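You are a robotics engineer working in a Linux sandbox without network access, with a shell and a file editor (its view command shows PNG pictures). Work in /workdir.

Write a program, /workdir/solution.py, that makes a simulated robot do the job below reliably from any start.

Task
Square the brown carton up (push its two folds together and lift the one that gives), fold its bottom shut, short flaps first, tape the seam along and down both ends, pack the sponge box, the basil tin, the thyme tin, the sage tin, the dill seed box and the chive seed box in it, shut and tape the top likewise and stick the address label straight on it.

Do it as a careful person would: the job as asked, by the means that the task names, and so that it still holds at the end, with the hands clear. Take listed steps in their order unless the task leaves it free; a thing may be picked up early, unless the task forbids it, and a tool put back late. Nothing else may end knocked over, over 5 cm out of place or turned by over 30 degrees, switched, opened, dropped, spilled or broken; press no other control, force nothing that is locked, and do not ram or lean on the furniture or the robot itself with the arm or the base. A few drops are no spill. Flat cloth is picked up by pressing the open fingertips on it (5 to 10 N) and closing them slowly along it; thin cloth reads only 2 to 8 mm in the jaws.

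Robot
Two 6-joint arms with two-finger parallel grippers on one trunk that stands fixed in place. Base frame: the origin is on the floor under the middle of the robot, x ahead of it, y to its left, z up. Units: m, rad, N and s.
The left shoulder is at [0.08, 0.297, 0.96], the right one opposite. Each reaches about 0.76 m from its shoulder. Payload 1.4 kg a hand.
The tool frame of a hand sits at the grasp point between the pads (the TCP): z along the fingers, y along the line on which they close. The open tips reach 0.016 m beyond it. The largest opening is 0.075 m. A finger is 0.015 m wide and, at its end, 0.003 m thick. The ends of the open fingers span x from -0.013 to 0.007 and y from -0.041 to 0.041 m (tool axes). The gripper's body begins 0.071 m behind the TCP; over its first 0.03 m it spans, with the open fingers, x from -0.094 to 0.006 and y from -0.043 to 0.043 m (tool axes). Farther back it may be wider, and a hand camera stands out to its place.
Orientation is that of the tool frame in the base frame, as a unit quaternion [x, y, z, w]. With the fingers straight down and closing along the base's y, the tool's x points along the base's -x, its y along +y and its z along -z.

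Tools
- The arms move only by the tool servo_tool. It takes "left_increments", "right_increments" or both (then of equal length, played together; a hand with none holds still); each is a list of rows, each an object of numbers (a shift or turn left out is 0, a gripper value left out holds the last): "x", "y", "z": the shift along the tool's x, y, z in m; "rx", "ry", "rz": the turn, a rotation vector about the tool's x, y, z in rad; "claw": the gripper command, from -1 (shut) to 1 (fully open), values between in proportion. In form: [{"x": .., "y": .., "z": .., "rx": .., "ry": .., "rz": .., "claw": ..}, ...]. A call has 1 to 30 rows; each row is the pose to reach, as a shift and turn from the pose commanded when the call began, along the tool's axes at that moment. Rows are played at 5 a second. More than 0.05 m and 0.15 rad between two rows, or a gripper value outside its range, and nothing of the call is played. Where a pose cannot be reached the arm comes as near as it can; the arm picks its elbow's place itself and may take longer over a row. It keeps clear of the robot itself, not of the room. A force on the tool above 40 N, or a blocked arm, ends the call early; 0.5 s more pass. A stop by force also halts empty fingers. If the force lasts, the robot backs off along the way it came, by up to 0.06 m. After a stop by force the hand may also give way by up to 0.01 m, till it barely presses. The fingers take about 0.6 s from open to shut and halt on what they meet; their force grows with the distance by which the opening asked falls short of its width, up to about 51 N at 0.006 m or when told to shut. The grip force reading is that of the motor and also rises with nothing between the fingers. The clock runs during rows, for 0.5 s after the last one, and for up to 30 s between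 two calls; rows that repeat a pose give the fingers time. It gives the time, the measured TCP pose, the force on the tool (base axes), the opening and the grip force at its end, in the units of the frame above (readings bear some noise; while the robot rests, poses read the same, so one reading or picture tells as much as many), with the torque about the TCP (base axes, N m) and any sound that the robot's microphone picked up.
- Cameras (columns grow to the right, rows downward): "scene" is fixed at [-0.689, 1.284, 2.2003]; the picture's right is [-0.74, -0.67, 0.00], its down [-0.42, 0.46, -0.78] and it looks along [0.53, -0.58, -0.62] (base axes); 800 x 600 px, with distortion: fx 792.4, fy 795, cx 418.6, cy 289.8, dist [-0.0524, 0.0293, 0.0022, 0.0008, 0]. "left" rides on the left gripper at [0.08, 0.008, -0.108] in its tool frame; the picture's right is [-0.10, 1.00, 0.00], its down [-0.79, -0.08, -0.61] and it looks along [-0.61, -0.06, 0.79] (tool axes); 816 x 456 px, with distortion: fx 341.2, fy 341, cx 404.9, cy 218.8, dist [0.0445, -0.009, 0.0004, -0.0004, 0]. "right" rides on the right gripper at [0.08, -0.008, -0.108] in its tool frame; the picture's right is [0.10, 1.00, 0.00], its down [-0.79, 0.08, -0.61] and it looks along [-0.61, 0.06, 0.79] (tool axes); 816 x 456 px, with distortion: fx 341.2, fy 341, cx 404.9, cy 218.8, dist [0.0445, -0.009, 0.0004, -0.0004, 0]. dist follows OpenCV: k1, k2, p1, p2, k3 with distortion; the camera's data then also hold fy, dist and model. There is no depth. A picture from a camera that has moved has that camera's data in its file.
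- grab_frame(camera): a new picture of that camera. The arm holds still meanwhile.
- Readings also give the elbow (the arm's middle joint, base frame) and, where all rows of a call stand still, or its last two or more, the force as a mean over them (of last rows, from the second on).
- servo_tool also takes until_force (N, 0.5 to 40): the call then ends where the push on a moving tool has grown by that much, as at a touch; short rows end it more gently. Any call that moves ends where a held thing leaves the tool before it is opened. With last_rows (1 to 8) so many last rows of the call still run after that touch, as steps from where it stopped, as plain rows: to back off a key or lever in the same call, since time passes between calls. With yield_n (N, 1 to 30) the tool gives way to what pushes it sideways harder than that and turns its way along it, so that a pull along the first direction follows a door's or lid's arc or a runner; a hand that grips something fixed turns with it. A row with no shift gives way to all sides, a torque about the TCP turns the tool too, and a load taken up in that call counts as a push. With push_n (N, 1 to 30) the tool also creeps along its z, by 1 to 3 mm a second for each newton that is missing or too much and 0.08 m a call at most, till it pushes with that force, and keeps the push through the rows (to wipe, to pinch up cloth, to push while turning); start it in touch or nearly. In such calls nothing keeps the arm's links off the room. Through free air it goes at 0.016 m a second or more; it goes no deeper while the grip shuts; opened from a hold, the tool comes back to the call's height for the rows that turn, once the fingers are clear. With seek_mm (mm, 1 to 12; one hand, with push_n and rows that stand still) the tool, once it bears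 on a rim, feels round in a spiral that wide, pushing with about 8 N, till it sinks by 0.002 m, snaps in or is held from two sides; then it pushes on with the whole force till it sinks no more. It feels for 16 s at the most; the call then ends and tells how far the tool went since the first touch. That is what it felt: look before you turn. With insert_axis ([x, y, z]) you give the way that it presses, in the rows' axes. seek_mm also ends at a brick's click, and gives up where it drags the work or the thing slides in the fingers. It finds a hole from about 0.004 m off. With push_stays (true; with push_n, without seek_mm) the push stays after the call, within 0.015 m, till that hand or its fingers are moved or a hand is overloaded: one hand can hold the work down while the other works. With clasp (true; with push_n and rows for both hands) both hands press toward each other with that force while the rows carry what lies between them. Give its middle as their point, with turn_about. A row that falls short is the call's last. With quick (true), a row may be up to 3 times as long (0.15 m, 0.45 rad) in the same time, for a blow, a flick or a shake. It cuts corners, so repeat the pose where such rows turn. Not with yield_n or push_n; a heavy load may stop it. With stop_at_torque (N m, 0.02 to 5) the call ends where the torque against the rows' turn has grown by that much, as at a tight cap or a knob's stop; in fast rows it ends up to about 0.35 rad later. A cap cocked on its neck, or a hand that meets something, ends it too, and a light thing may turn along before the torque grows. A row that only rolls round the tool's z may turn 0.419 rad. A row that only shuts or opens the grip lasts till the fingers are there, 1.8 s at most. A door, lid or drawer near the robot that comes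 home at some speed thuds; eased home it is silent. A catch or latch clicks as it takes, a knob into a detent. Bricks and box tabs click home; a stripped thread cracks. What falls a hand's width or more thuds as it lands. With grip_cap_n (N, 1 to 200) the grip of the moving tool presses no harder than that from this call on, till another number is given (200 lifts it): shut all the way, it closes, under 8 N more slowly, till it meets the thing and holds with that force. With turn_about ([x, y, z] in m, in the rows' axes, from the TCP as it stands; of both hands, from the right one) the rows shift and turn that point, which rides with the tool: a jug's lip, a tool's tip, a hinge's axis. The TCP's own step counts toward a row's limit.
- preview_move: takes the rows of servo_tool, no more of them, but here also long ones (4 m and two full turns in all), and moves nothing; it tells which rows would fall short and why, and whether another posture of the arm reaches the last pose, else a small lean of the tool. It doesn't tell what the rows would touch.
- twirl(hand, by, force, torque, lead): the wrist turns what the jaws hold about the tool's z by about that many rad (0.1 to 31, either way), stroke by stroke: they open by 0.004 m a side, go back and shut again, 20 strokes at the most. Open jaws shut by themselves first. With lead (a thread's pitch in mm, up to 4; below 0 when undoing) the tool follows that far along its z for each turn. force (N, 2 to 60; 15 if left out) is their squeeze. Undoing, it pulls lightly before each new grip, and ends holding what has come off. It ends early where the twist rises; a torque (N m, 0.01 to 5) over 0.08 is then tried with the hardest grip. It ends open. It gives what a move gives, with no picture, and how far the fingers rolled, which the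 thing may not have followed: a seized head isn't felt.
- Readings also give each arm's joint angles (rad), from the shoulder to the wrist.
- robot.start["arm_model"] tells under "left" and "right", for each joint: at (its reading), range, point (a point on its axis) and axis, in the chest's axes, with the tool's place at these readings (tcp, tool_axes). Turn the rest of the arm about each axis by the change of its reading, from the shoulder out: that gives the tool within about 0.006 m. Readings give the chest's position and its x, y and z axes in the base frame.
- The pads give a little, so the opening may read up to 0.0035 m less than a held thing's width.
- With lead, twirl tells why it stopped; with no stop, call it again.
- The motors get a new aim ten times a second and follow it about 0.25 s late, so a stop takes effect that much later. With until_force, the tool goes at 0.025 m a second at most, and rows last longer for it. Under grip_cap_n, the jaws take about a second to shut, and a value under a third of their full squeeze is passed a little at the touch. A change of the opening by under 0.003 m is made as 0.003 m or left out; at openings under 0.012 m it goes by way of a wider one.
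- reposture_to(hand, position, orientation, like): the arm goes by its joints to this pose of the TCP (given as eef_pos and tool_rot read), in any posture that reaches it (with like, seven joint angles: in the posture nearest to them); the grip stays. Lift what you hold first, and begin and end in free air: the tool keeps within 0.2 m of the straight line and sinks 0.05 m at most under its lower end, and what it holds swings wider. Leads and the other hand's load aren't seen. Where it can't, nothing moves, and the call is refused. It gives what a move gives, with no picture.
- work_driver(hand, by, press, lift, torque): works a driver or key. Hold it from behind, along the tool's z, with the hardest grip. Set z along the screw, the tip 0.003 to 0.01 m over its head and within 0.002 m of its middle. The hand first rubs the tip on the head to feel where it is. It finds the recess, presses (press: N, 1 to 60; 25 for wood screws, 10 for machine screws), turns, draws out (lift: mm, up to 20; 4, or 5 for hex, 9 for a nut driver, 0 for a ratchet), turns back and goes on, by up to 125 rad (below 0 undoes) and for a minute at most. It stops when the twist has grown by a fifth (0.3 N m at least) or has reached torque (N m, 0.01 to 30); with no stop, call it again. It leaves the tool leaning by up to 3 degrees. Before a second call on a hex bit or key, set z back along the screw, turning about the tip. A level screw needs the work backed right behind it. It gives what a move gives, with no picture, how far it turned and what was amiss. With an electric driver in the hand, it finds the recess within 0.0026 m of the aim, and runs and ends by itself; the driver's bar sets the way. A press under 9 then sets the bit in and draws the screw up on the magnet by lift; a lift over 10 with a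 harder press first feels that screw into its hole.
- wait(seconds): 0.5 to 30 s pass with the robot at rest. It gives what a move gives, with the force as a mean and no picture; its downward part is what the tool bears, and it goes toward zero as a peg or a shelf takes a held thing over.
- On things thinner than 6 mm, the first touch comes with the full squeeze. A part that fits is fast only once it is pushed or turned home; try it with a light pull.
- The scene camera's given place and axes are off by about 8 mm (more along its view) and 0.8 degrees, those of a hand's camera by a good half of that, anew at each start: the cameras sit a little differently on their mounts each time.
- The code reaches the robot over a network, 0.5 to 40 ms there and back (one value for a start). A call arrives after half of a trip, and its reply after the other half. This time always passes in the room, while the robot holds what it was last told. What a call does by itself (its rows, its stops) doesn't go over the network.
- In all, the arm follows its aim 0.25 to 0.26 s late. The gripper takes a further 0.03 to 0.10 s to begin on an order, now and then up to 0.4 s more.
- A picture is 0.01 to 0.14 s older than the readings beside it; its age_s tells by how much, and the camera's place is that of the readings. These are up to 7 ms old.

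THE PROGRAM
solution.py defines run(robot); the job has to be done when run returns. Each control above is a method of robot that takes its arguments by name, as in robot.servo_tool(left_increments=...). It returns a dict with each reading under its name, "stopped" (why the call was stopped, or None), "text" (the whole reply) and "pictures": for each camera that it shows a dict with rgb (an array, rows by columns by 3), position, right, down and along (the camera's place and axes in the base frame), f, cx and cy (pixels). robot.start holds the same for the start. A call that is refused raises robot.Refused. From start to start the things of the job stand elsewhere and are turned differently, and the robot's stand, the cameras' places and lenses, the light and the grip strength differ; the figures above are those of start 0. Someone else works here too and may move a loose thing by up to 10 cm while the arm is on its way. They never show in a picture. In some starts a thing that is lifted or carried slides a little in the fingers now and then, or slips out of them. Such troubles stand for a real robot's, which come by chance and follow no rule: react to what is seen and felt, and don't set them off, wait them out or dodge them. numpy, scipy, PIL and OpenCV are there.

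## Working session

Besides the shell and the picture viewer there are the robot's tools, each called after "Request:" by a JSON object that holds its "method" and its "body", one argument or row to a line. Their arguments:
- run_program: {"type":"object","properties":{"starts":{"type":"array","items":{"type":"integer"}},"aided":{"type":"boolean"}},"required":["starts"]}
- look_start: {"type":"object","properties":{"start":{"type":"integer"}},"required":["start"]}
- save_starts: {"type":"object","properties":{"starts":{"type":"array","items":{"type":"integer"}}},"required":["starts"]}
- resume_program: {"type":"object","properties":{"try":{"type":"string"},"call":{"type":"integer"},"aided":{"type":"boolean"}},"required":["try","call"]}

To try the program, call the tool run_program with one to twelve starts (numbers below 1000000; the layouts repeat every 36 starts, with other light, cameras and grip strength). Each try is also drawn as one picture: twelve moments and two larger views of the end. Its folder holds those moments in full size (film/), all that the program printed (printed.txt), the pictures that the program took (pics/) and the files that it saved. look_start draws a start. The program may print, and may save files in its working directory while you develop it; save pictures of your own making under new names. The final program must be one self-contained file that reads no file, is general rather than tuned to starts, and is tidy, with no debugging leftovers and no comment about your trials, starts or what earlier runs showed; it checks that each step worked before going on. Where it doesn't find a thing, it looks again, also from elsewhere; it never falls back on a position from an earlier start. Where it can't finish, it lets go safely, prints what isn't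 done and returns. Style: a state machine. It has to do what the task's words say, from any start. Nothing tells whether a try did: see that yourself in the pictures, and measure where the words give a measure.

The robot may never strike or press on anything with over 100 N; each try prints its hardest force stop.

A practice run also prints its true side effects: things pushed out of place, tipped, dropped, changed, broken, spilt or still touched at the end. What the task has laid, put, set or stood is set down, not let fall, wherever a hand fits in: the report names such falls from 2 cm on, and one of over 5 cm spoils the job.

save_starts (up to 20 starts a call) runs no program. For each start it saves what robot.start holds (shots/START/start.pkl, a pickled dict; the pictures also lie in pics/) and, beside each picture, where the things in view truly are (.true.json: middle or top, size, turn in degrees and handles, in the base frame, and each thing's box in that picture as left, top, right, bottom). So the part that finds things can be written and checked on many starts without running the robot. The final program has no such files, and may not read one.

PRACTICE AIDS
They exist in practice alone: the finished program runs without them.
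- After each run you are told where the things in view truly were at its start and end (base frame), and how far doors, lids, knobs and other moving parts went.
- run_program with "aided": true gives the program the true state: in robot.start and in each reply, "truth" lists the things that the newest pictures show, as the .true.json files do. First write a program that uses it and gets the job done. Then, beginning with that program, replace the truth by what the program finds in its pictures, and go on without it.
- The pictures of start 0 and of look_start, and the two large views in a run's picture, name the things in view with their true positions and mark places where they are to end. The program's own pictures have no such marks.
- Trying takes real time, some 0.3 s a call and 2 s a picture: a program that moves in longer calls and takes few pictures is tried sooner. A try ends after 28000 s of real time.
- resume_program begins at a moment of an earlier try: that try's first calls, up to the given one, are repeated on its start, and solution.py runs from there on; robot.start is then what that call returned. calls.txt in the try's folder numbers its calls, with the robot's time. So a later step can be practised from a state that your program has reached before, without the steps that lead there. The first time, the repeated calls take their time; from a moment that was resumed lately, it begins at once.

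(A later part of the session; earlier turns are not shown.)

```bash
cd /workdir && cat src/e_zmodels.py
```

```text
# ------------------------------------------------------------------ fitting shapes to pictures
# A shape is a list of convex solids and their poses, in a frame that stands on the table.

PRINT = 0.0001  # half the height of a solid that stands for a patch of colour


class Solid:
    """An upright prism: the planes of its faces, and points along its edges with the step from one to the next."""

    def __init__(self, outline, half_height, edged=True):
        self.outline = outline
        low, high = (np.c_[outline, np.full(len(outline), z)] for z in (-half_height, half_height))
        self.planes = np.unique(ConvexHull(np.r_[low, high]).equations.round(6), axis=0)
        points, steps = [], []
        for a, b in zip(np.r_[low, high, low], np.r_[np.roll(low, 1, 0), np.roll(high, 1, 0), high]):
            count = round(norm(b - a) / 0.008) * edged
            points += [a + (b - a) * (k + 0.5) / count for k in range(count)]
            steps += [(b - a) / max(count, 1)] * count
        self.points, self.steps = np.reshape(points, (-1, 3)), np.reshape(steps, (-1, 3))
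        self.printed = np.full(len(points), half_height == PRINT)


@functools.lru_cache(maxsize=None)
def block(x, y, z):
    return Solid(vec((-x, -y), (x, -y), (x, y), (-x, y)), z)


@functools.lru_cache(maxsize=None)
def drum(radius, z):
    angles = np.linspace(0, 2 * np.pi, min(32, int(radius / 0.0008)), endpoint=False)
    return Solid(radius * np.c_[np.cos(angles), np.sin(angles)], z)


def first_hits(shape, eye, rays):
    """At which multiple of its length each ray meets the shape or the table, and the surface's normal there."""
    depth, normals = np.where(rays[:, 2] < 0, (TABLE - 0.001 - eye[2]) / np.minimum(rays[:, 2], -1e-9), 1e9), np.tile(Z, (len(rays), 1))
    for solid, T in shape:
        faces = solid.planes[:, :3] @ T[:3, :3].T
        toward = rays @ faces.T
        crossing = -(faces @ (eye - T[:3, 3]) + solid.planes[:, 3]) / np.where(toward == 0, 1e-12, toward)
        entries = np.where(toward < 0, crossing, -np.inf)
        entry = entries.max(1)
        hit = (entry > 0) & (entry < depth) & (entry < np.where(toward < 0, np.inf, crossing).min(1))
        depth[hit], normals[hit] = entry[hit], faces[entries[hit].argmax(1)]
    return depth, normals


def edge_points(shape):
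    """Points on the edges of a shape, and the next point after each."""
    return np.concatenate([apply(T, [solid.points, solid.points + solid.steps]) for solid, T in shape], axis=1)


def showing(shape, points, printed, view):
    """Which of these edge points a view shows as an edge."""
    eye = view.pose[:3, 3]
    rays = points[0] - eye
    length, aside = norm(rays, axis=1), np.cross(rays, points[1] - points[0])
    aside *= (1.2 / view.lens[0, 0] * length / (norm(aside, axis=1) + 1e-12))[:, None]
    seen = np.flatnonzero((1 - first_hits(shape, eye, rays)[0]) * length < 0.001)
    both = rays[seen] + aside[seen], rays[seen] - aside[seen]
    (depth, normals), (depth2, normals2) = (first_hits(shape, eye, side) for side in both)
    step = ((both[0] * depth[:, None] - both[1] * depth2[:, None]) * normals).sum(1)
    return seen[((normals * normals2).sum(1) < 0.9) | (np.abs(step) > 0.002) | printed[seen]]


def in_picture(view, points):
    """Edge points' pixels, their edges' normals and direction numbers, and the length that each stands for."""
    pixels, ahead = view.project(points)
    along = ahead - pixels
    angle = np.arctan2(along[..., 0], -along[..., 1])
    return (pixels, np.stack([np.cos(angle), np.sin(angle)], -1), np.rint(angle * BINS / np.pi).astype(int) % BINS,
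            np.minimum(norm(along, axis=-1), 12))


def lookup(maps, directions, pixels):
    column, row = (np.clip(np.rint(pixels[..., k]), 0, maps.shape[-1 - k] - 1).astype(int) for k in (0, 1))
    return maps[directions, row, column]


class Fit:
    """A model, which is a function from values to a shape, laid over some views."""

    def __init__(self, model, values, views):
        self.model, self.values, self.views = model, np.array(values, float), views
        shape = model(self.values)
        self.points, self.counts = edge_points(shape), [len(solid.points) for solid, _ in shape]
        printed = np.concatenate([solid.printed for solid, _ in shape])
        self.seen = [showing(shape, self.points, printed, view) for view in views]

    def support(self, points=None, width=1.3):
        """How many pixels of the model's edges the pictures bear out."""
        total, points = 0, self.points if points is None else points
        for view, seen in zip(self.views, self.seen):
            pixels, _, directions, lengths = in_picture(view, points[..., seen, :])
            total += (lookup(view.evidence(width), directions, pixels) * lengths).sum(-1) / 100
        return total

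    def score(self):
        return self.support()

    def extent(self):
        """How many pixels of the model's edges are in sight."""
        sights = [in_picture(view, self.points[:, seen]) for view, seen in zip(self.views, self.seen)]
        return sum(lookup(view.free[None], 0, sight[0]) @ sight[3] for view, sight in zip(self.views, sights))

    @property
    def share(self):
        return self.score / (self.extent + 50)

    @property
    def merit(self):
        """Edges that the pictures should show and don't count against a fit."""
        return self.score - 0.17 * self.extent

    def at(self, values):
        return Fit(self.model, values, self.views)

    def swept(self, reach, turn, count, width=4):
        """The likeliest places within reach for a model whose first values are x, y and yaw."""
        pivot = self.points[0].mean(0) * (1, 1, 0)
        size = norm((self.points[0] - pivot)[:, :2], axis=1).max()
        pitch = 0.0045 * width * np.median([norm(view.pose[:3, 3] - self.points[0].mean(0)) for view in self.views])
        steps = [step * np.arange(-(span // step), span // step + 1) for span, step in ((reach, pitch), (reach, pitch), (turn, 1.4 * pitch / size))]
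        shifts = grid(steps[0], steps[1], [0])
        few = copy.copy(self)
        used = np.unique(np.concatenate([seen[::3] for seen in self.seen]))
        few.seen = [np.flatnonzero(np.isin(used, seen[::3])) for seen in self.seen]
        turned = [(self.points[:, None, used] - pivot) @ Rz(a).T + pivot for a in steps[2]]
        scores = np.stack([few.support(points + shifts[:, None], width) for points in turned], -1).reshape(tuple(map(len, steps)))
        peaks = np.argwhere(scores == maximum_filter(scores, 3))
        fits = []
        for i, j, k in peaks[np.argsort(-scores[tuple(peaks.T)])[:count]]:
            place = Rz(steps[2][k]) @ (vec(*self.values[:2], 0) - pivot) + pivot
            fits.append(self.at([place[0] + steps[0][i], place[1] + steps[1][j], self.values[2] + steps[2][k], *self.values[3:]]))
        return fits

    def only(self, solid):
        """The fit of one of the model's solids."""
        first, count = np.cumsum([0, *self.counts])[solid], self.counts[solid]
        part = copy.copy(self)
        part.seen = [seen[(seen >= first) & (seen < first + count)] for seen in self.seen]
        return part

    def scanned(self, index, choices, margin=0, solid=None):
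        """The fit with one of its values changed to the best of some choices; one far from it must be better by a margin."""
        def changed(choice):
            return self.at(np.r_[self.values[:index], choice, self.values[index + 1:]])

        def worth(choice):
            fit = changed(choice) if solid is None else changed(choice).only(solid)
            return fit.support(width=2) - 0.2 * fit.extent - margin * min(abs(choice - self.values[index]) / rad(15), 1)

        choice = max([self.values[index], *choices], key=worth)
        return changed(max(choice + np.linspace(-0.5, 0.5, 5) * (choices[1] - choices[0]), key=worth))

    def polished(self, sizes, reaches=(7, 4, 3, 2)):
        """Draw the model's edges onto the nearest ones in the pictures; sizes tell how unsure the values are."""
        fit, sizes = self, np.array(sizes, float)
        for reach in reaches:
            moved = np.array([edge_points(self.model(fit.values + 0.01 * change))[0] for change in np.diag(sizes)])
            offsets, slopes, misses, weights = np.arange(-reach, reach + 0.1, 0.5), [], [], []
            for view, seen in zip(fit.views, fit.seen):
                pixels, normals, directions, lengths = in_picture(view, fit.points[:, seen])
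                distance = lookup(view.edge_distance, directions[:, None], pixels[:, None] + offsets[:, None] * normals[:, None])
                pull = (distance <= 2) * np.exp(-2 * (offsets / reach) ** 2)
                pull = pull * (np.abs(offsets - offsets[pull.argmax(1)][:, None]) <= 1)
                misses.append(pull @ offsets / (pull.sum(1) + 1e-9))
                weights.append(lengths / 30 * pull.any(1))
                slopes.append(((view.project(moved[:, seen]) - pixels) * normals).sum(-1).T / 0.01)
            slopes, misses, weights = map(np.concatenate, (slopes, misses, weights))
            change = np.zeros(len(sizes))
            for _ in range(5):
                weighted = slopes.T * weights / (1 + ((misses - slopes @ change) * 3 / reach) ** 2)
                change = np.linalg.solve(weighted @ slopes + np.eye(len(sizes)), weighted @ misses)
            fit = fit.at(fit.values + change * sizes)
        return fit

    def refined(self, sizes):
        """Polish the fit, and see if it has not caught on edges that run close by the right ones."""
        fit = self.polished(sizes)
        return best([fit] + [other.polished(sizes, (3, 2, 2)) for other in fit.swept(0.014, 0, 2, width=1.3)])


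def placed(values):
    """A model's first values are x, y, yaw and how much too high it seems to be."""
    return standing_at(*values[:3], TABLE + values[3])


def best(fits):
    return max(fits, key=lambda fit: fit.merit)


# The carton's body has z along its walls toward its bottom; its turn about y, and its middle's height, in each lie.
CONTENTS = Solid(block(WALL - BOARD, END - BOARD, 1).outline, 0.035, edged=False)
LIES = {Lie.TUBE: (-90, None), Lie.BOTTOM_UP: (0, 0.126), Lie.ON_SIDE: (90, WALL), Lie.UPRIGHT: (180, 0.0525)}


def carton_shape(lie, values):
    """The four upper flaps, the walls and the other flaps, from its place, opening and upper flaps' angles."""
    turn, height = LIES[lie]
    over = (WALL - BOARD) * vec(np.sin(values[4]), -np.cos(values[4]), 0)
    body = placed(values) @ pose((0, over[1], BOARD + over[0]) if lie is Lie.TUBE else Z * height, Ry(rad(turn)))
    along = Y * (END - BOARD)
    ring = [over - along, over + along, along - over, -along - over]
    upper, others = [], []
    for k in (2, 1, 0, 3) if lie is Lie.UPRIGHT else range(4):
        a, b, short = ring[k], ring[(k + 1) % 4], k % 2
        wall = body @ pose((a + b) / 2, Rz(np.arctan2(*(b - a)[1::-1]) - np.pi / 2)) @ pose(X * BOARD / 2)
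        half = (WALL if short else END) - BOARD
        others.append((block(BOARD / 2, half, 0.0505 - short * BOARD), wall))
        for top in (False, True):
            is_upper = top == (lie is Lie.UPRIGHT)
            shut = not top and lie in (Lie.ON_SIDE, Lie.UPRIGHT)
            angle = np.pi / 2 if shut else values[5 + len(upper)] if is_upper else 0
            hinge = wall @ pose(R=Rx(np.pi * top)) @ pose(Z * (0.0505 - short * BOARD), Ry(-angle))
            (upper if is_upper else others).append((block(BOARD / 2, half - 0.002, FLAP / 2), hinge @ pose(Z * FLAP / 2)))
    if lie is Lie.UPRIGHT:
        others.append((CONTENTS, placed(values) @ pose(Z * 0.035)))
    if lie is Lie.ON_SIDE or min(values[5::2]) > SHUT:
        others.append((block(TAPE, END, PRINT), body @ pose(Z * (-0.0525 if lie is Lie.UPRIGHT else 0.0525))))
    return upper + others


def carton_fit(carton, views):
    values = np.r_[carton.place[:2, 3], yaw_of(carton.place), 0, carton.opening, carton.flaps]
    return Fit(functools.partial(carton_shape, carton.lie), values, views)


def carton_of(fit):
    return Carton(standing_at(*fit.values[:2], wrap(fit.values[2])), fit.model.args[0], fit.values[4], fit.values[5:])


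def carton_in(views, guesses, reach):
    """The best fit within reach of the guesses, with the flaps that stand free set as they are seen."""
    def sizes(fit):
        carton = carton_of(fit)
        free = carton.lie in (Lie.BOTTOM_UP, Lie.UPRIGHT) and not carton.shut
        return np.r_[0.01, 0.01, 0.05, 0.002, 0.04, 1e-6 + 0.05 * free * vec(1, carton.gaping, 1, carton.gaping)]

    guesses = [*guesses, *(replace(guess, flaps=SPRUNG) for guess in guesses if guess.shut),
               *(replace(guess, opening=opening) for guess in guesses for opening in rad((2, 15, 30, 55, 85))
                 if guess.lie is Lie.TUBE and abs(opening - guess.opening) > rad(6))]
    fits = [fit for guess in guesses for fit in carton_fit(guess, views).swept(reach, 0.15 + 4 * reach, 4)]
    fit = best(fit.polished(sizes(fit)) for fit in fits)
    carton = carton_of(fit)
    if carton.lie is Lie.TUBE:
        fit = fit.scanned(4, rad(range(2, 130, 4)))
    elif carton.lie is not Lie.ON_SIDE and not carton.shut:
        for flap in (0, 2):
            fit = fit.scanned(5 + flap, rad(range(-12, 70 if carton.flaps[1::2].max() > rad(40) else 25, 6)), 50, flap)
        for flap in (1, 3) if carton_of(fit).gaping else ():
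            fit = fit.scanned(5 + flap, rad(range(-12, 105 if carton.flaps[flap] > rad(30) else 40, 6)), 30, flap)
    return fit.refined(sizes(fit))


def rigid(parts, base=0.0):
    return lambda values: [(solid, raised(placed(values), base) @ T) for solid, T in parts]


def fitted(model, views, starts, reach, turn, sizes=(0.005, 0.005, 0.05, 0.002)):
    """The best fit of a rigid model near some starts, each of them x, y and yaw."""
    return best(fit.polished(sizes) for start in starts for fit in Fit(model, (*start, 0), views).swept(reach, turn, 3))


def spotted(views, spots, middle, reach, yaws=(0,), count=1):
    """The likeliest x, y and yaw near a middle for a thing that has spots, each given as its tint and its place over the table."""
    cell = 0.004
    steps = np.arange(-1, 1, cell / (reach + 0.13)) * (reach + 0.13)
    cells, scores = grid(steps + middle[0], steps + middle[1], [TABLE]), 0
    for tint, place in spots:
        pixels = [view.project(cells + Z * place[2]) for view in views]
        votes = sum(lookup(view.likeness(tint)[None], 0, at) / 100 for view, at in zip(views, pixels))
        sights = sum(lookup(view.free[None], 0, at) for view, at in zip(views, pixels))
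        votes = np.sqrt(cv2.GaussianBlur((votes / (sights + 0.3)).reshape(len(steps), -1), (0, 0), 0.014 / cell))
        scores += np.array([np.roll(votes, -np.rint(Rz(yaw) @ place / cell).astype(int)[:2], (0, 1)) for yaw in yaws])
    scores *= np.hypot(*np.meshgrid(steps, steps)) < reach
    peaks = np.argwhere(scores == maximum_filter(scores, 7))
    peaks = peaks[np.argsort(-scores[tuple(peaks.T)])[:count]]
    return [vec(middle[0] + steps[i], middle[1] + steps[j], yaws[k]) for k, i, j in peaks if scores[k, i, j] > 0.2 * len(spots)]


GREEN = (-0.41, -0.41)
GUN_PARTS = [(drum(0.0545, 0.024), pose((0.034, 0.0095, 0))), (drum(0.038, PRINT), pose((0.034, 0.0095, 0.024))),
             (block(0.063, 0.0105, 0.0135), pose((-0.0925, -0.017, 0.002))), (drum(0.011, 0.024), pose(ROLLER))]
GUN_SPOTS = [(GREEN, vec(0.034, 0.0105, 0.06)), (GREEN, vec(-0.05, -0.017, 0.045)), (GREEN, vec(-0.11, -0.017, 0.045))]
SHEET = block(*LABEL[:2], PRINT)


def gun_in(views, guess, reach, height=0.002):
    yaw = yaw_of(guess)
    starts = [(*guess[:2, 3], yaw), *spotted(views, GUN_SPOTS, guess[:2, 3], reach, yaw + rad(range(-60, 61, 10)), 2)]
    return fitted(rigid(GUN_PARTS, GUN_HEIGHT - TABLE), views, starts, 0.025, 0.2, (0.005, 0.005, 0.05, height))


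def held_in(views, model, starts, sizes):
    """The best fit of a thing in the hand, from the likeliest of some values."""
    fits = sorted((Fit(model, values, views) for values in starts), key=lambda fit: -fit.support(width=4))
    return best(fit.polished(sizes, (10, 7, 4, 3, 2)) for fit in fits[:5])


def poster_in(views, marks):
    """The leaflet leans back, and bears most of the marks that stand high over the table."""
    marks = marks[(marks[:, 2] > TABLE + 0.06) & (marks[:, 0] > 0.5)] - TABLE * Z

    def on_plane(yaw):
        local = marks @ Rz(yaw) @ Ry(POSTER_LEAN)
        return local[np.abs(local[:, 0] - np.sort(local[:, 0])[len(local) // 2]) < 0.004]

    if len(marks) < 20:
        raise Trouble('too little was seen of the leaflet')
    yaw = max(rad(range(-40, 41)), key=lambda yaw: len(on_plane(yaw)))
    local = on_plane(yaw)
    foot = Rz(yaw) @ (local[:, 0].mean() / np.cos(POSTER_LEAN), np.percentile(local[:, 1], (2, 98)).mean(), 0)
    model = rigid([(block(0.001, 0.21, 0.15), pose(R=Ry(POSTER_LEAN)) @ pose(Z * 0.15))])
    return fitted(model, views, [(*foot[:2], yaw)], 0.04, 0.03)


def tray_in(views, middle, reach):
    spots = [(ware.tint, vec(*ware.on_tray, 0.009 + 0.25 * ware.size[2])) for ware in WARES]
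    starts = spotted(views, spots, middle, reach, rad(range(-180, 180, 5)))
    if not starts:
        raise Trouble('the goods are not to be seen')
    return fitted(rigid([(block(*TRAY), pose(Z * TRAY[2]))]), views, starts, 0.025, 0.15)


def ware_parts(ware):
    """A ware and the print on its top."""
    middle, top = (pose(Z * ware.size[2] * part) for part in (0.5, 1))
    if ware.round:
        return [(drum(*ware.size[1:] / 2), middle), (drum(0.0178, PRINT), top), (drum(0.0217, PRINT), top)]
    short, long = np.sort(ware.size[:2] / 2)
    return [(block(*ware.size / 2), middle),
            (block(0.885 * long, 0.62 * short, PRINT), top @ pose(R=Rz(np.pi / 2 * ware.size[:2].argmax())) @ pose(Y * 0.24 * short))]


def ware_in(views, ware, last, reach, tray, others):
    """The best fit of a ware at its last place or where its colour shows, on the tray or off it, but not where others stand."""
    fits, sizes = [], (0.005, 0.005, 0.1, 0.002)
    for x, y, _ in [last, *spotted(views, [(ware.tint, Z * (0.009 + 0.7 * ware.size[2]))], last, reach, count=2)]:
        for base in {0.009 * (box_distance(vec((x, y, TRAY_TOP)), tray, TRAY)[0] < rim) for rim in (0.0001, 0.02)}:
            for yaw in [0] if ware.round else rad(range(0, 360, 45)):
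                fits += Fit(rigid(ware_parts(ware), base), (x, y, yaw, 0), views).swept(0.03, 0 if ware.round else 0.45, 3)
    fits = [fit for fit in (fit.polished(sizes) for fit in fits) if all(norm(fit.values[:2] - other[:2]) > 0.03 for other in others)]
    return best(fit.refined(sizes) for fit in sorted(fits, key=lambda fit: -fit.merit)[:6]) if fits else None


def shades(fit, points, normal):
    """The warmth and the brightness that each view shows at points on a face of the shape; nan where they are hidden."""
    shape, found = fit.model(fit.values), []
    for view in fit.views:
        eye, pixels = view.pose[:3, 3], view.project(points)
        rays = points - eye
        seen = lookup(view.free[None], 0, pixels) & (first_hits(shape, eye, rays)[0] > 0.97) & (-rays @ normal > 0.3 * norm(rays, axis=1))
        red, green, blue = np.log(lookup(np.moveaxis(cv2.blur(view.rgb, (3, 3)), 2, 0), [[0], [1], [2]], pixels) + 5.0)
        found.append(np.where(seen, [red - blue, (red + green + blue) / 3], np.nan))
    return np.stack(found, 1)
```

```bash
cd /workdir && cat src/f_eyes.py src/g_touches.py
```

```text
# ------------------------------------------------------------------ looking

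# Where anything may be until the table has been seen.
UNSEEN = {'unseen things': (pose((0.65, 0, TABLE)), vec(0.42, 0.8, 0.1)),
          'unseen poster': (pose((0.8, 0.05, TABLE), Ry(POSTER_LEAN)), vec(0.2, 0.42, 0.5)),
          'unseen wall': (pose((0.5, -0.68, 1.2)), vec(1, 0.2, 1))}
REST = {LEFT: pose((0.29, 0.46, 0.99), Rz(0.4) @ DOWN), RIGHT: pose((0.33, -0.33, 0.98), Rz(0.7) @ DOWN)}


class Eyes:
    """Takes the hands' cameras to where they can see a thing, and tells the bench where it is."""

    def __init__(self, rig, bench):
        self.rig, self.bench = rig, bench
        self.sight, self.doubted = None, pose()

    def snap(self, hand):
        rig = self.rig
        picture = rig.picture(hand)
        return View(picture, hand, rig.joints(hand), rig.errors[hand], rig.width(hand), rig.parts(OTHER[hand]))

    def vantage(self, hand, centre, distance, azimuth, elevation):
        """A free pose in which the hand's camera sees a point from about this far, this side and this high."""
        rig, back = self.rig, inv(camera_mount(hand))
        other, now = rig.standing(OTHER[hand]), inverse(hand, rig.aim[hand])[0]
        changes = grid(rad(range(-75, 76, 15)), rad(range(-24, 25, 12)), (-0.15, 0, 0.15), rad(range(-75, 76, 25)))
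        found = []
        for cost, (turn, rise, far, roll) in sorted(zip(norm(changes * (1, 1.3, 2, 0.4), axis=1), changes.tolist())):
            if found and cost > min(found)[0]:
                break
            R = Rz(azimuth + turn) @ Ry(-elevation - rise)
            T = pose(centre + R[:, 0] * distance * (1 + far), axes(-R[:, 0], R[:, 1]) @ Rz(roll) @ Rx(-0.15)) @ back
            q = inverse(hand, T)[0]
            if rig.margin(hand, T) > 0.05 and rig.clearance(hand, q, JAW, other=other) > 0.035:
                found.append((cost + 0.5 * norm((q - now) * LEVERS), len(found), T))
        return min(found)[2] if found else None

    def look(self, centre, distance, ways):
        """Pictures of a point by {hand: (azimuth, elevation)}, with the azimuth counted toward the hand's side."""
        for hand in ways:
            self.rig.back_off(hand)
        for hand, (azimuth, elevation) in ways.items():
            T = self.vantage(hand, centre, distance, SIDE[hand] * rad(azimuth), rad(elevation))
            try:
                if T is not None:
                    self.rig.travel(hand, T, JAW, dwell=2)
            except Trouble:
                self.rig.back_off(hand)
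        return [self.snap(hand) for hand in ways]

    def tour(self, hand, count):
        """Pictures of the leaflet behind the work, from postures as different as there is room for."""
        rig, postures, views = self.rig, [], []
        other, mount = rig.standing(OTHER[hand]), camera_mount(hand)
        while len(postures) < count:
            place = rig.random.uniform((0.3, -0.12, 0.88), (0.55, 0.4, 1.1)) * (1, SIDE[hand], 1)
            T = pose(place, rot(rig.random.normal(0, 0.5, 3)) @ Ry(-0.45) @ DOWN)
            (q, margin), C = inverse(hand, T), T @ mount
            if margin > 0.15 and unit((0.66, 0.05, 0.8) - C[:3, 3]) @ C[:3, 2] > 0.88 and rig.clearance(hand, q, other=other) > 0.05:
                postures.append(q)
        while postures:
            q = postures.pop(int(norm(postures - rig.joints(hand), axis=1).argmin()))
            with contextlib.suppress(Trouble):
                rig.travel(hand, forward(hand, q), dwell=2)
                views.append(self.snap(hand))
        return views

    def calibrate(self, aside):
        """Look the table over with both hands and learn the arms' errors; gives the views of the table and the marks seen."""
        rig, table, views = self.rig, [], []
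        rig.obstacles.update(UNSEEN)
        rig.travel(RIGHT, REST[RIGHT])
        for hand, side in SIDE.items():
            for across, azimuth, elevation in ((0.37, 180, 65), (0.37, 235, 50), (0.2, 180, 55), (0.02, 180, 62), (0.02, 125, 55)):
                table += self.look(vec(0.47, across * side, TABLE), 0.4, {hand: (azimuth + aside, elevation)})
            views += self.tour(hand, 18)
            rig.travel(hand, REST[hand])
        errors, marks = adjust(table + views, find_tracks(table + views))
        rig.calibrate(errors)
        return table, marks

    def survey(self, aside):
        self.furnish(*self.calibrate(aside))
        self.bench.forget('unseen')

    def furnish(self, views, marks):
        """Find the things on the table, and correct the arms' height by how high they seem to lie."""
        rig, bench = self.rig, self.bench
        sweep = carton_fit(Carton(standing_at(0.46, 0.07, 0)), views).swept(0.2, 0.6, 6)
        flat = best(fit.polished([0.01, 0.01, 0.05, 0.01] + [1e-6] * 5) for fit in sweep)
        gun = gun_in(views[3:9], standing_at(0.48, -0.3, 0), 0.25, height=0.01)
        if min(flat.share, gun.share + 0.05) < 0.35:
            raise Trouble('the carton or the tape gun is not to be seen')
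        lift = -(2 * flat.values[3] + gun.values[3]) / 3
        rig.calibrate([rig.errors[hand] + lift * np.eye(15)[8] for hand in HANDS])
        for view in views:
            view.pose = raised(view.pose, lift)
        poster, tray = poster_in(views, marks + Z * lift), tray_in(views, (0.48, 0.37), 0.25)
        bench.set_poster(standing_at(*poster.values[:3]))
        bench.set_tray(standing_at(*tray.values[:3]))
        bench.set_station(standing_at(*gun.values[:3], GUN_HEIGHT))
        bench.set_gun(bench.station)
        bench.set_carton(carton_of(flat))
        bench.stands_on_table(*bench.carton.box)

    def find_carton(self, azimuth=135, elevation=45):
        """Look at the carton from both sides, and again from farther off if it is not where it should be."""
        bench = self.bench
        for farther, turn, rise in ((0, 0, 0), (0.03, 20, 12), (0.08, -15, 8), (0.12, 35, 20)):
            guess, (middle, half) = bench.carton, bench.carton.box
            ways = {hand: (azimuth + turn + side * deg(yaw_of(middle)) / 2, elevation + rise) for hand, side in SIDE.items()}
            views = self.look(middle[:3, 3], max(0.36, 0.3 + 0.8 * half[2]) + farther, ways)
            for reach in 0.04, 0.13 + farther:
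                self.sight = carton_in(views, bench.cartons, reach)
                if self.sight.share > 0.33:
                    bench.set_carton(carton_of(self.sight))
                    if apart(bench.carton.place, guess.place)[0] < 0.06:
                        return bench.carton
                    break
        raise Trouble('the carton is not to be seen')

    def confirm_carton(self, hands):
        """Someone may have moved the carton while the hands were on their way; a place that stood such a doubt is trusted."""
        carton, sizes = self.bench.carton, [0.004, 0.004, 0.02, 0.002, 0.02] + [0.03] * 4
        guess = carton_fit(carton, [self.snap(hand) for hand in hands])
        here = guess.polished(sizes)
        if here.share < 0.3 and apart(carton.place, self.doubted)[0] > 0.01:
            there = best(fit.polished(sizes) for fit in guess.swept(0.11, 0.35, 4, width=7))
            moved = carton_of(there)
            if there.share > max(0.25, here.share + 0.1) and there.merit > here.merit + 100 and apart(moved.place, carton.place)[0] > 0.012:
                self.bench.set_carton(moved, carton)
                self.doubted = carton.place
                raise Trouble('the carton seems to have been moved')

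    def contrast(self, points, normal, offset):
        """How much warmer and brighter the carton was last seen at some points than beside them; all is in its crease's frame."""
        B = raised(carton_of(self.sight).crease, self.sight.values[3])
        here, beside = (shades(self.sight, apply(B, places), B[:3, :3] @ normal) for places in (points, points + offset))
        return here - beside

    def taped(self, side, depth):
        """How well the tape's edges show so far down one of the carton's ends: tape is warmer than card, or it gleams."""
        edges = [self.contrast(grid([0.015 * half], [side * END], vec(-0.003, 0, 0.003) - depth), Y * side, 0.019 * half * X) for half in (-1, 1)]
        warmer, brighter = np.concatenate(edges, 1).mean(2)
        return np.fmax.reduce(np.fmax(warmer + brighter, brighter / 2))

    def sees_bare_end(self):
        self.find_carton(azimuth=105, elevation=30)
        return any(self.taped(side, depth) < 0.12 for side in (-1, 1) for depth in (0.012, 0.032))

    def sees_label_on_carton(self):
        spots = apply(LABEL_PLACE, grid((-0.04, -0.02, 0, 0.02, 0.04), (0, 0.02), [0]))
        return (np.fmin.reduce(self.contrast(spots, Z, spots * (-2, 0, 0))[0]) < -0.2).sum() >= 4

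    def search(self, hand, place):
        """Pictures in which to look for a thing, and how far from its place: from where the hand is, then from farther and farther."""
        yield [self.snap(hand)], 0.13
        for distance, azimuth in ((0.26, 180), (0.32, 130), (0.38, 220)):
            yield self.look(place[:3, 3], distance, {hand: (azimuth, 65)}), 0.6 * distance

    def find_gun(self):
        for views, reach in self.search(RIGHT, self.bench.gun):
            fit = gun_in(views, self.bench.gun, reach)
            if fit.share > 0.4:
                self.bench.set_gun(standing_at(*fit.values[:3], GUN_HEIGHT))
                return self.bench.gun
        raise Trouble('the tape gun is not to be seen')

    def find_hold(self, hold, trusting):
        """How the gun sits in the right hand, where it may have slid; on trust it sits as it was taken."""
        G, slides = self.rig.at(RIGHT) @ inv(hold), np.arange(-0.018, 0.007, 0.006)

        def slid(values):
            return pose((values[0], values[3], values[1]), Ry(values[2]))

        fit = held_in([self.snap(hand) for hand in HANDS], lambda values: [(solid, G @ slid(values) @ T) for solid, T in GUN_PARTS],
                      grid(slides, slides, [0], [0]), (0.005, 0.005, 0.03, 0.001))
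        if fit.share > 0.4:
            return inv(slid(fit.values * (1, 1, 1, 0) - (0.003, 0.002, 0, 0))) @ hold
        if not trusting:
            raise Trouble('the tape gun does not sit well in the hand')
        return hold

    def spot_ware(self, ware, views, reach):
        """Whether these views show a ware; of the yaws that it looks alike in, it keeps the nearest to its last one."""
        last = self.bench.wares[ware.name]
        others = [T[:3, 3] for name, T in self.bench.wares.items() if name != ware.name and name in self.bench.obstacles]
        fit = ware_in(views, ware, last[:3, 3], reach, self.bench.tray, others)
        if fit is None or fit.share < 0.33:
            return False
        middle = fit.model(fit.values * (1, 1, 1, 0))[0][1]
        turn = 0 if ware.round else wrap(yaw_of(middle) - yaw_of(last), np.pi)
        self.bench.set_ware(ware, pose(middle[:3, 3], Rz(yaw_of(last) + turn)))
        return True

    def find_wares(self, wares):
        views = [view for azimuth in (150, 210) for view in self.look(self.bench.tray[:3, 3], 0.27, {LEFT: (azimuth, 70)})]
        for ware in wares:
            self.spot_ware(ware, views, 0.13)

    def find_ware(self, ware):
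        if any(self.spot_ware(ware, *found) for found in self.search(LEFT, self.bench.wares[ware.name])):
            return self.bench.wares[ware.name]
        raise Trouble(f'the {ware.name} is not to be seen')

    def find_label(self):
        guess = self.bench.station @ LABEL_ON_FEEDER
        for azimuth, elevation in ((190, 60), (215, 70), (170, 75)):
            views = self.look(guess[:3, 3], 0.22, {RIGHT: (azimuth, elevation)})
            fit = fitted(rigid([(SHEET, pose())], guess[2, 3] - TABLE), views, [(*guess[:2, 3], yaw_of(guess))], 0.04, 0.2)
            if fit.share > 0.6:
                return standing_at(*fit.values[:3], guess[2, 3])
        raise Trouble('the label is not to be seen')

    def find_hanging_label(self, B):
        """How to shift the crease's frame so that the label, hanging over the carton, comes down in its place."""
        end = raised(LABEL_PLACE, 0.035) @ pose(X * LABEL[0])

        def model(values):
            return [(SHEET, B @ end @ pose((*values[:2], values[3]), Ry(values[4]) @ Rz(values[2])) @ pose(-X * LABEL[0]))]

        starts = grid((-0.012, 0, 0.012), np.linspace(-0.016, 0.016, 5), (-0.15, 0, 0.15), (-0.01, 0, 0.01), [rad(52)])
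        fit = held_in([self.snap(LEFT)], model, starts, (0.005, 0.005, 0.05, 0.005, 0.05))
        if fit.share < 0.38:
            raise Trouble('the hand missed the label')
        return end @ inv(standing_at(*fit.values[:3], 0)) @ inv(end)


# ------------------------------------------------------------------ how the hands meet the things
# A touch is a tool pose and the force that its fingertip exerts, both in the carton's frame: x across
# the carton and away from the robot, y along it to the left, z up.

CAGE = 0.045  # how far the jaws are open round a fold


def fingertip(p, R, point=FINGERTIP):
    return pose(p, R) @ pose(-np.asarray(point))


def leaning(hand, lean, pitch=0.0):
    """Fingers down, with the wrist leaning out to the hand's own side."""
    return Ry(pitch) @ Rx(-SIDE[hand] * lean) @ DOWN


def lifted(touches, heights):
    return {hand: (raised(T, heights[hand]), force) for hand, (T, force) in touches.items()}


def on_flat(height, force=0.0):
    """Both hands on top of the flat carton."""
    return {hand: (fingertip((-0.01, 0.09 * side - 0.015, 0.01 - 0.002 * side + height), leaning(hand, 0.6, -0.15)), -Z * force)
            for hand, side in SIDE.items()}


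def at_folds(angle, force=0.0, gap=0.0, height=0.0):
    """The left hand stops one fold of the flat carton while the right one lifts the other by an angle.

    At first the fingers stand nearly upright and push level with the creases, or they would slip over the folds or wedge them shut.
    The left fingertip is either seated on the table or well clear of it, as it jams if it is pushed along."""
    stop = vec(-0.01, 0.112 + gap, 0.001 + 0.0015 * (height > 0))
    fold = vec(-0.01, -0.11 - gap - 0.152 * np.cos(angle), 0.152 * np.sin(max(angle, rad(2))) + 0.0017)
    push, seat = unit(stop - fold) * force, -Z * (2.5 + force / 5) * (height == 0)
    left, right = np.interp(deg(angle), (25, 85, 110), (0.3, 0.65, 0.95)), np.interp(deg(angle), (25, 45), (0.15, 0))
    return {LEFT: (fingertip(stop + Z * height, leaning(LEFT, left, -0.15)), seat - push),
            RIGHT: (fingertip(fold + Z * height, leaning(RIGHT, right, -0.15)), push)}


def over_fold(angle, force=NO_FORCE, gap=0.0, height=0.0):
    """The right hand's open jaws on the lifted fold, with one fingertip on top of the tube and the other behind the fold."""
    depth = CAGE * np.sin(0.35)
    p = vec(-0.01, -0.113 - gap - 0.152 * np.cos(angle) + depth * min(0.365, 1 / np.tan(angle)), 0.152 * np.sin(angle) + 0.001 - depth + height)
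    return {RIGHT: (fingertip(p, leaning(RIGHT, 0.35, -0.15), (0, -CAGE / 2, 0.016)), force)}


def caging(angle, force=0.0, gap=0.0, height=0.0):
    """The right hand has the lifted fold in its open jaws, while the left one stops the other fold."""
    touches = at_folds(angle, force, gap, height)
    return touches | over_fold(angle, touches[RIGHT][1], gap, height)


def rising(lying, goal, angle, lift=0.0):
    """The middle of the open tube on its way from lying to standing, with z toward its bottom flaps."""
    height = WALL * np.cos(angle) + (HEIGHT / 2 + FLAP) * np.sin(angle) + lift
    return raised(blend(lying, goal, angle / (np.pi / 2)), height) @ pose(R=Ry(angle - np.pi / 2))


def on_flap(hand, slant, tilt=0.0, drop=0.0, depth=0.028):
    """The jaws round the edge of the tube's upper long flap, in the frame that rising gives."""
    side = SIDE[hand]
    R = axes((0, -side * np.sin(slant), -np.cos(slant)), (0, side * np.cos(slant), -np.sin(slant)))
    return pose((WALL - BOARD / 2, side * 0.04, HEIGHT / 2 + FLAP), Ry(tilt)) @ pose((drop, 0, -depth), R)


def flipping(hand, slant, lying, goal):
    """The poses that stand the tube up: lift the flap's edge with open jaws, then pinch it and turn it upright."""
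    start, caged = rising(lying, goal, 0), rad(30)
    reach = [start @ on_flap(hand, slant, caged, depth=depth) for depth in (-0.035, 0.028)]
    tip = [rising(lying, goal, a) @ on_flap(hand, slant, caged - a, 0.02) for a in np.linspace(0, caged, 3)]
    pinch = rising(lying, goal, caged) @ on_flap(hand, slant, depth=0.02)
    turn = [rising(lying, goal, a, 0.025) @ on_flap(hand, slant, depth=0.02) for a in np.linspace(caged, np.pi / 2, 6)]
    return reach, tip, pinch, turn


def at_ends(gap=0.0, force=0.0, height=-0.022):
    """The closed fingertips on the two short walls."""
    return {hand: (fingertip((0, side * (END + 0.003 + gap), height), leaning(hand, rad(30), 0.3 * side - 0.4)),
                   -Y * side * force) for hand, side in SIDE.items()}


def on_short_flaps(angle, force=0.0, gap=0.0):
    touches, lean = {}, rad(np.interp(deg(angle), (0, 90, 140, 160), (30, 15, 0, -4)))
    for hand, side in SIDE.items():
        out, along = vec(0, side * np.cos(angle), np.sin(angle)), vec(0, -side * np.sin(angle), np.cos(angle))
        radius = np.interp(deg(angle), (90, 170), (0.052, 0.044))
        p = vec(-0.032, side * (END - BOARD / 2), 0) + along * radius + out * (0.005 + gap)
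        touches[hand] = fingertip(p, leaning(hand, lean)), -out * force
    return touches


def on_long_flap(hand, angle, radius, force=NO_FORCE, gap=0.0):
    """The left hand works the far flap and the right hand the near one; a force's x points inward.

    The left fingers first bear aslant on the flap's edge, which holds the carton down and keeps it from tipping."""
    side = SIDE[hand]
    if hand == LEFT:
        slant = rad(np.interp(deg(angle), (25, 50), (25, 10))) * (radius > 0.05)
        R, gap = leaning(hand, rad(45), -slant), gap + (FLAP - radius) * np.tan(max(slant - angle, 0))
    else:
        R = leaning(hand, rad(45), angle / 9 - rad(25)) @ Rz(-np.pi / 2)
    out, along = vec(side * np.cos(angle), 0, np.sin(angle)), vec(-side * np.sin(angle), 0, np.cos(angle))
    p = vec(side * (WALL - BOARD / 2), 0, 0) + along * radius + out * (0.002 + gap)
    return fingertip(p, R, (0.007, -side * 0.003, 0.016)), force * vec(-side, 1, 1)


def spreading(out, height=0.0, force=0.0):
    """The fingertips inside the long flaps and so far out beyond the walls, in line so that they don't turn the carton."""
    turns = {LEFT: leaning(LEFT, rad(50), rad(6)), RIGHT: leaning(RIGHT, rad(45), -rad(25)) @ Rz(-np.pi / 2)}
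    return {hand: (fingertip((-side * (WALL - BOARD + out), 0, 0.06 + height), turns[hand], (0.007, -side * 0.003, 0.016)),
                   -X * side * force)
            for hand, side in SIDE.items()}


def astride(height=0.0, force=NO_FORCE):
    """The left hand's open fingers on both long flaps."""
    return {LEFT: (fingertip((0, 0.05, 0.004 + height), leaning(LEFT, rad(15)) @ Rz(np.pi / 2), (0.007, 0, 0.016)), force)}


def on_corner(height=0.0, force=0.0):
    """Both left fingertips, edge on so that they don't sink in, on the far corner of the top and out of the tape gun's way."""
    R = Rz(rad(50)) @ Ry(rad(64)) @ DOWN @ Rz(rad(178))
    return {LEFT: (fingertip((0.058, 0.055, 0.003 + height), R, (0.007, 0, 0.016)), -Z * force)}


def on_axle(x, z, pitch, gap=0.0, force=0.0):
    """The closed fingertips as an axle through the short walls, for the carton to swing on."""
    return {hand: (fingertip((x, side * (END + 0.002 + gap), z), leaning(hand, rad(32), rad(pitch))),
                   force * vec(0, -side, 0.07)) for hand, side in SIDE.items()}


def on_seam(along, height, lean=0.0):
    """The tape gun with its roller so far along the seam and over the top, leaning forward by some degrees."""
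    return pose((0, along, 0.003 + height), Rx(-rad(lean)) @ np.column_stack([-Z, -Y, -X])) @ pose(-ROLLER)


# The right tool in the gun's frame: for moving it about, and for taping with its nose down.
CARRYING_HOLDS = [pose((-0.068, -0.017, 0), Ry(-lean) @ DOWN) for lean in (0.55, 0.4, 0.25, 0.1)]
TAPING_HOLD = pose((-0.045, -0.017, 0), DOWN @ Rz(np.pi))


def bearing(G, hold, force=NO_FORCE):
    """The right hand's command for having the gun at G, with its roller exerting a force."""
    T, back = G @ hold, inv(hold)
    return pressing(RIGHT, T, GUN_WEIGHT, apply(back, GUN_CENTRE)) @ inv(T) @ pressing(RIGHT, T, force, apply(back, ROLLER))


def packing_lean(along):
    """The hand fits in the carton only if it leans the more, the farther along it reaches."""
    return rad(5) + 6.5 * along


def on_ware(ware, lean, tilt=0.0):
    """The left jaws on a ware; tilted sideways they reach deeper, or the upper finger would slip over it."""
    return fingertip((0, 0, ware.size[2] / 2 - 0.015 - 0.027 * abs(tilt)), Rx(tilt) @ Ry(-lean) @ np.diag([1.0, -1, -1]))


@dataclass
class Grasp:
    """The left tool in a ware's frame, how it leans, how wide the ware is in its jaws, and how much it is to be avoided."""
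    tool: np.ndarray
    lean: float
    width: float
    cost: float

    @property
    def opening(self):
        return min(JAW, self.width + 0.022)


def grasps(ware, stowing):
    """The ways to take a ware by its top, either to stow it or merely to move it. The lower it is, the less the jaws may tilt."""
    ideal = packing_lean(ware.along) if stowing else 0
    turns = range(0, 360, 45 if ware.round else 180 if stowing or ware.size[0] > JAW else 90)
    leans = (-25, -15, -8, 0, 8) if stowing else (-40, -32, -24, -12, 0)
    tilts = 10 * (ware.size[2] - 0.008) * np.linspace(-1, 1, 5)
    return [Grasp(pose(R=Rz(rad(turn))) @ on_ware(ware, ideal + rad(lean), tilt), ideal + rad(lean),
                  ware.size[int(turn % 180 == 0)], 0.3 * abs(rad(lean)) + 0.8 * abs(tilt))
            for turn, lean, tilt in grid(turns, leans, tilts)]


def in_carton(ware, lean, across, along, height):
    """The left tool holding a ware so high over the carton's floor, in the floor's frame.

    A ware that is set down aslant tips over its low edge, which is allowed for."""
    tilt = lean - packing_lean(along)
    along += 0.42 * (ware.size[2] * np.sin(tilt) + ware.size[0] * np.sign(tilt) * (1 - np.cos(tilt)))
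    R = Rz(np.pi / 2) @ Rx(-8 * across) @ Ry(lean - packing_lean(along))
    return pose((across, along, height + ware.size[2] / 2), R) @ on_ware(ware, lean)


def shaft(floor):
    """The open carton's walls and flaps, as boxes."""
    sides = ((WALL - BOARD, END), (END - BOARD, WALL)) * 2
    return [(floor @ pose(R=Rz(k * np.pi / 2)) @ pose((inside + 0.03, 0, 0.085)), vec(0.03, span + 0.06, 0.085))
            for k, (inside, span) in enumerate(sides)]


def on_label(along=0.0, height=0.0):
    """The right jaws round the label's free end, pointing down along it, in the label's frame."""
    R = Ry(rad(40)) @ Rz(rad(-18)) @ np.column_stack([Y, Z, X])
    return fingertip((along - 0.045, 0, height), R, (-0.003, 0, 0.016))


def unrolling(slope, height=0.0):
    """The right hand holding the label taut at a slope in degrees, with its other end stuck where it belongs."""
    return raised(LABEL_PLACE, height) @ on_label(0.0897 - 0.087 * np.cos(rad(slope)), 0.0103 + 0.087 * np.sin(rad(slope)))


def smoothing(along, height=0.0, force=0.0):
    return {LEFT: (fingertip(apply(LABEL_PLACE, (along, 0, height)), leaning(LEFT, rad(30))), -Z * force)}


# What the hands must be able to reach in each step.
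SQUARING = [at_folds(0, gap=0.008), at_folds(rad(48)), caging(rad(25), gap=0.012)]
SQUARED = [caging(rad(75)), caging(rad(112)), over_fold(rad(140)),
           *({LEFT: (T, NO_FORCE)} for T in flipping(LEFT, rad(30), pose(), pose())[0])]
FOLDING_YAWS, TURNING_YAWS, LABELLING_YAWS = (0, 10, 20), (-8, 0, 8), (-10, 0, 10)
FOLDING = [on_short_flaps(0, gap=0.02), on_short_flaps(rad(140)),
           {hand: on_long_flap(hand, 0, 0.061, gap=0.02) for hand in HANDS},
           {hand: on_long_flap(hand, 0, -0.015, gap=0.015) for hand in HANDS}]
TAPING = [on_seam(-0.15, -0.06), on_seam(-0.16, 0.03), on_seam(-0.11, 0.018), on_seam(0.03, 0.012, 26), on_seam(0.125, 0.012, 52),
          on_seam(0.148, -0.015, 52), on_seam(0.125, -0.066, 33), on_seam(0.155, -0.04, 40), on_seam(0.15, 0.035, 45)]
# The axle's place and the hands' pitch in each quarter turn: up till the carton hangs aslant, back, down onto
# its far edge, and forward over that edge.
FIRST_QUARTER = [(-0.055, 0.125, -55), (-0.05, 0.15, -33), (-0.045, 0.175, -11), (-0.04, 0.197, 8), (-0.075, 0.197, 8),
                 (-0.07, 0.181, 8), (-0.025, 0.173, 12), (0.005, 0.158, 15), (0.015, 0.132, 15)]
SECOND_QUARTER = [(-0.022, WALL, -52), (-0.028, 0.107, -38), (-0.04, 0.126, -12), (-0.062, 0.126, 13), (-0.06, 0.102, 13),
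                  (-0.04, 0.092, 14), (-0.02, 0.073, 15)]
TURNING = [on_axle(x, z + TABLE - BOTTOM_UP, pitch, 0.02) for x, z, pitch in FIRST_QUARTER[::2] + SECOND_QUARTER[::2]]
PACKING = [{LEFT: (raised(in_carton(ware, 0, ware.across, ware.along, ware.base), TABLE + 0.008 - UPRIGHT), NO_FORCE)}
           for ware in WARES[:4]]
LABELLING = [{RIGHT: (unrolling(slope, height), NO_FORCE)} for slope, height in ((52, 0.05), (2, 0))] + [smoothing(-0.05)]
# The closed fingers push the first ware against the near wall.
MAKING_ROOM = [fingertip((across, 0.006, height), Rz(np.pi / 2) @ Rx(roll) @ Ry(-0.1) @ np.diag([1.0, -1, -1]))
               for across, height, roll in ((0.035, 0.06, -0.15), (0.035, 0.026, -0.15), (-0.014, 0.026, 0.05), (0, 0.07, 0))]
```

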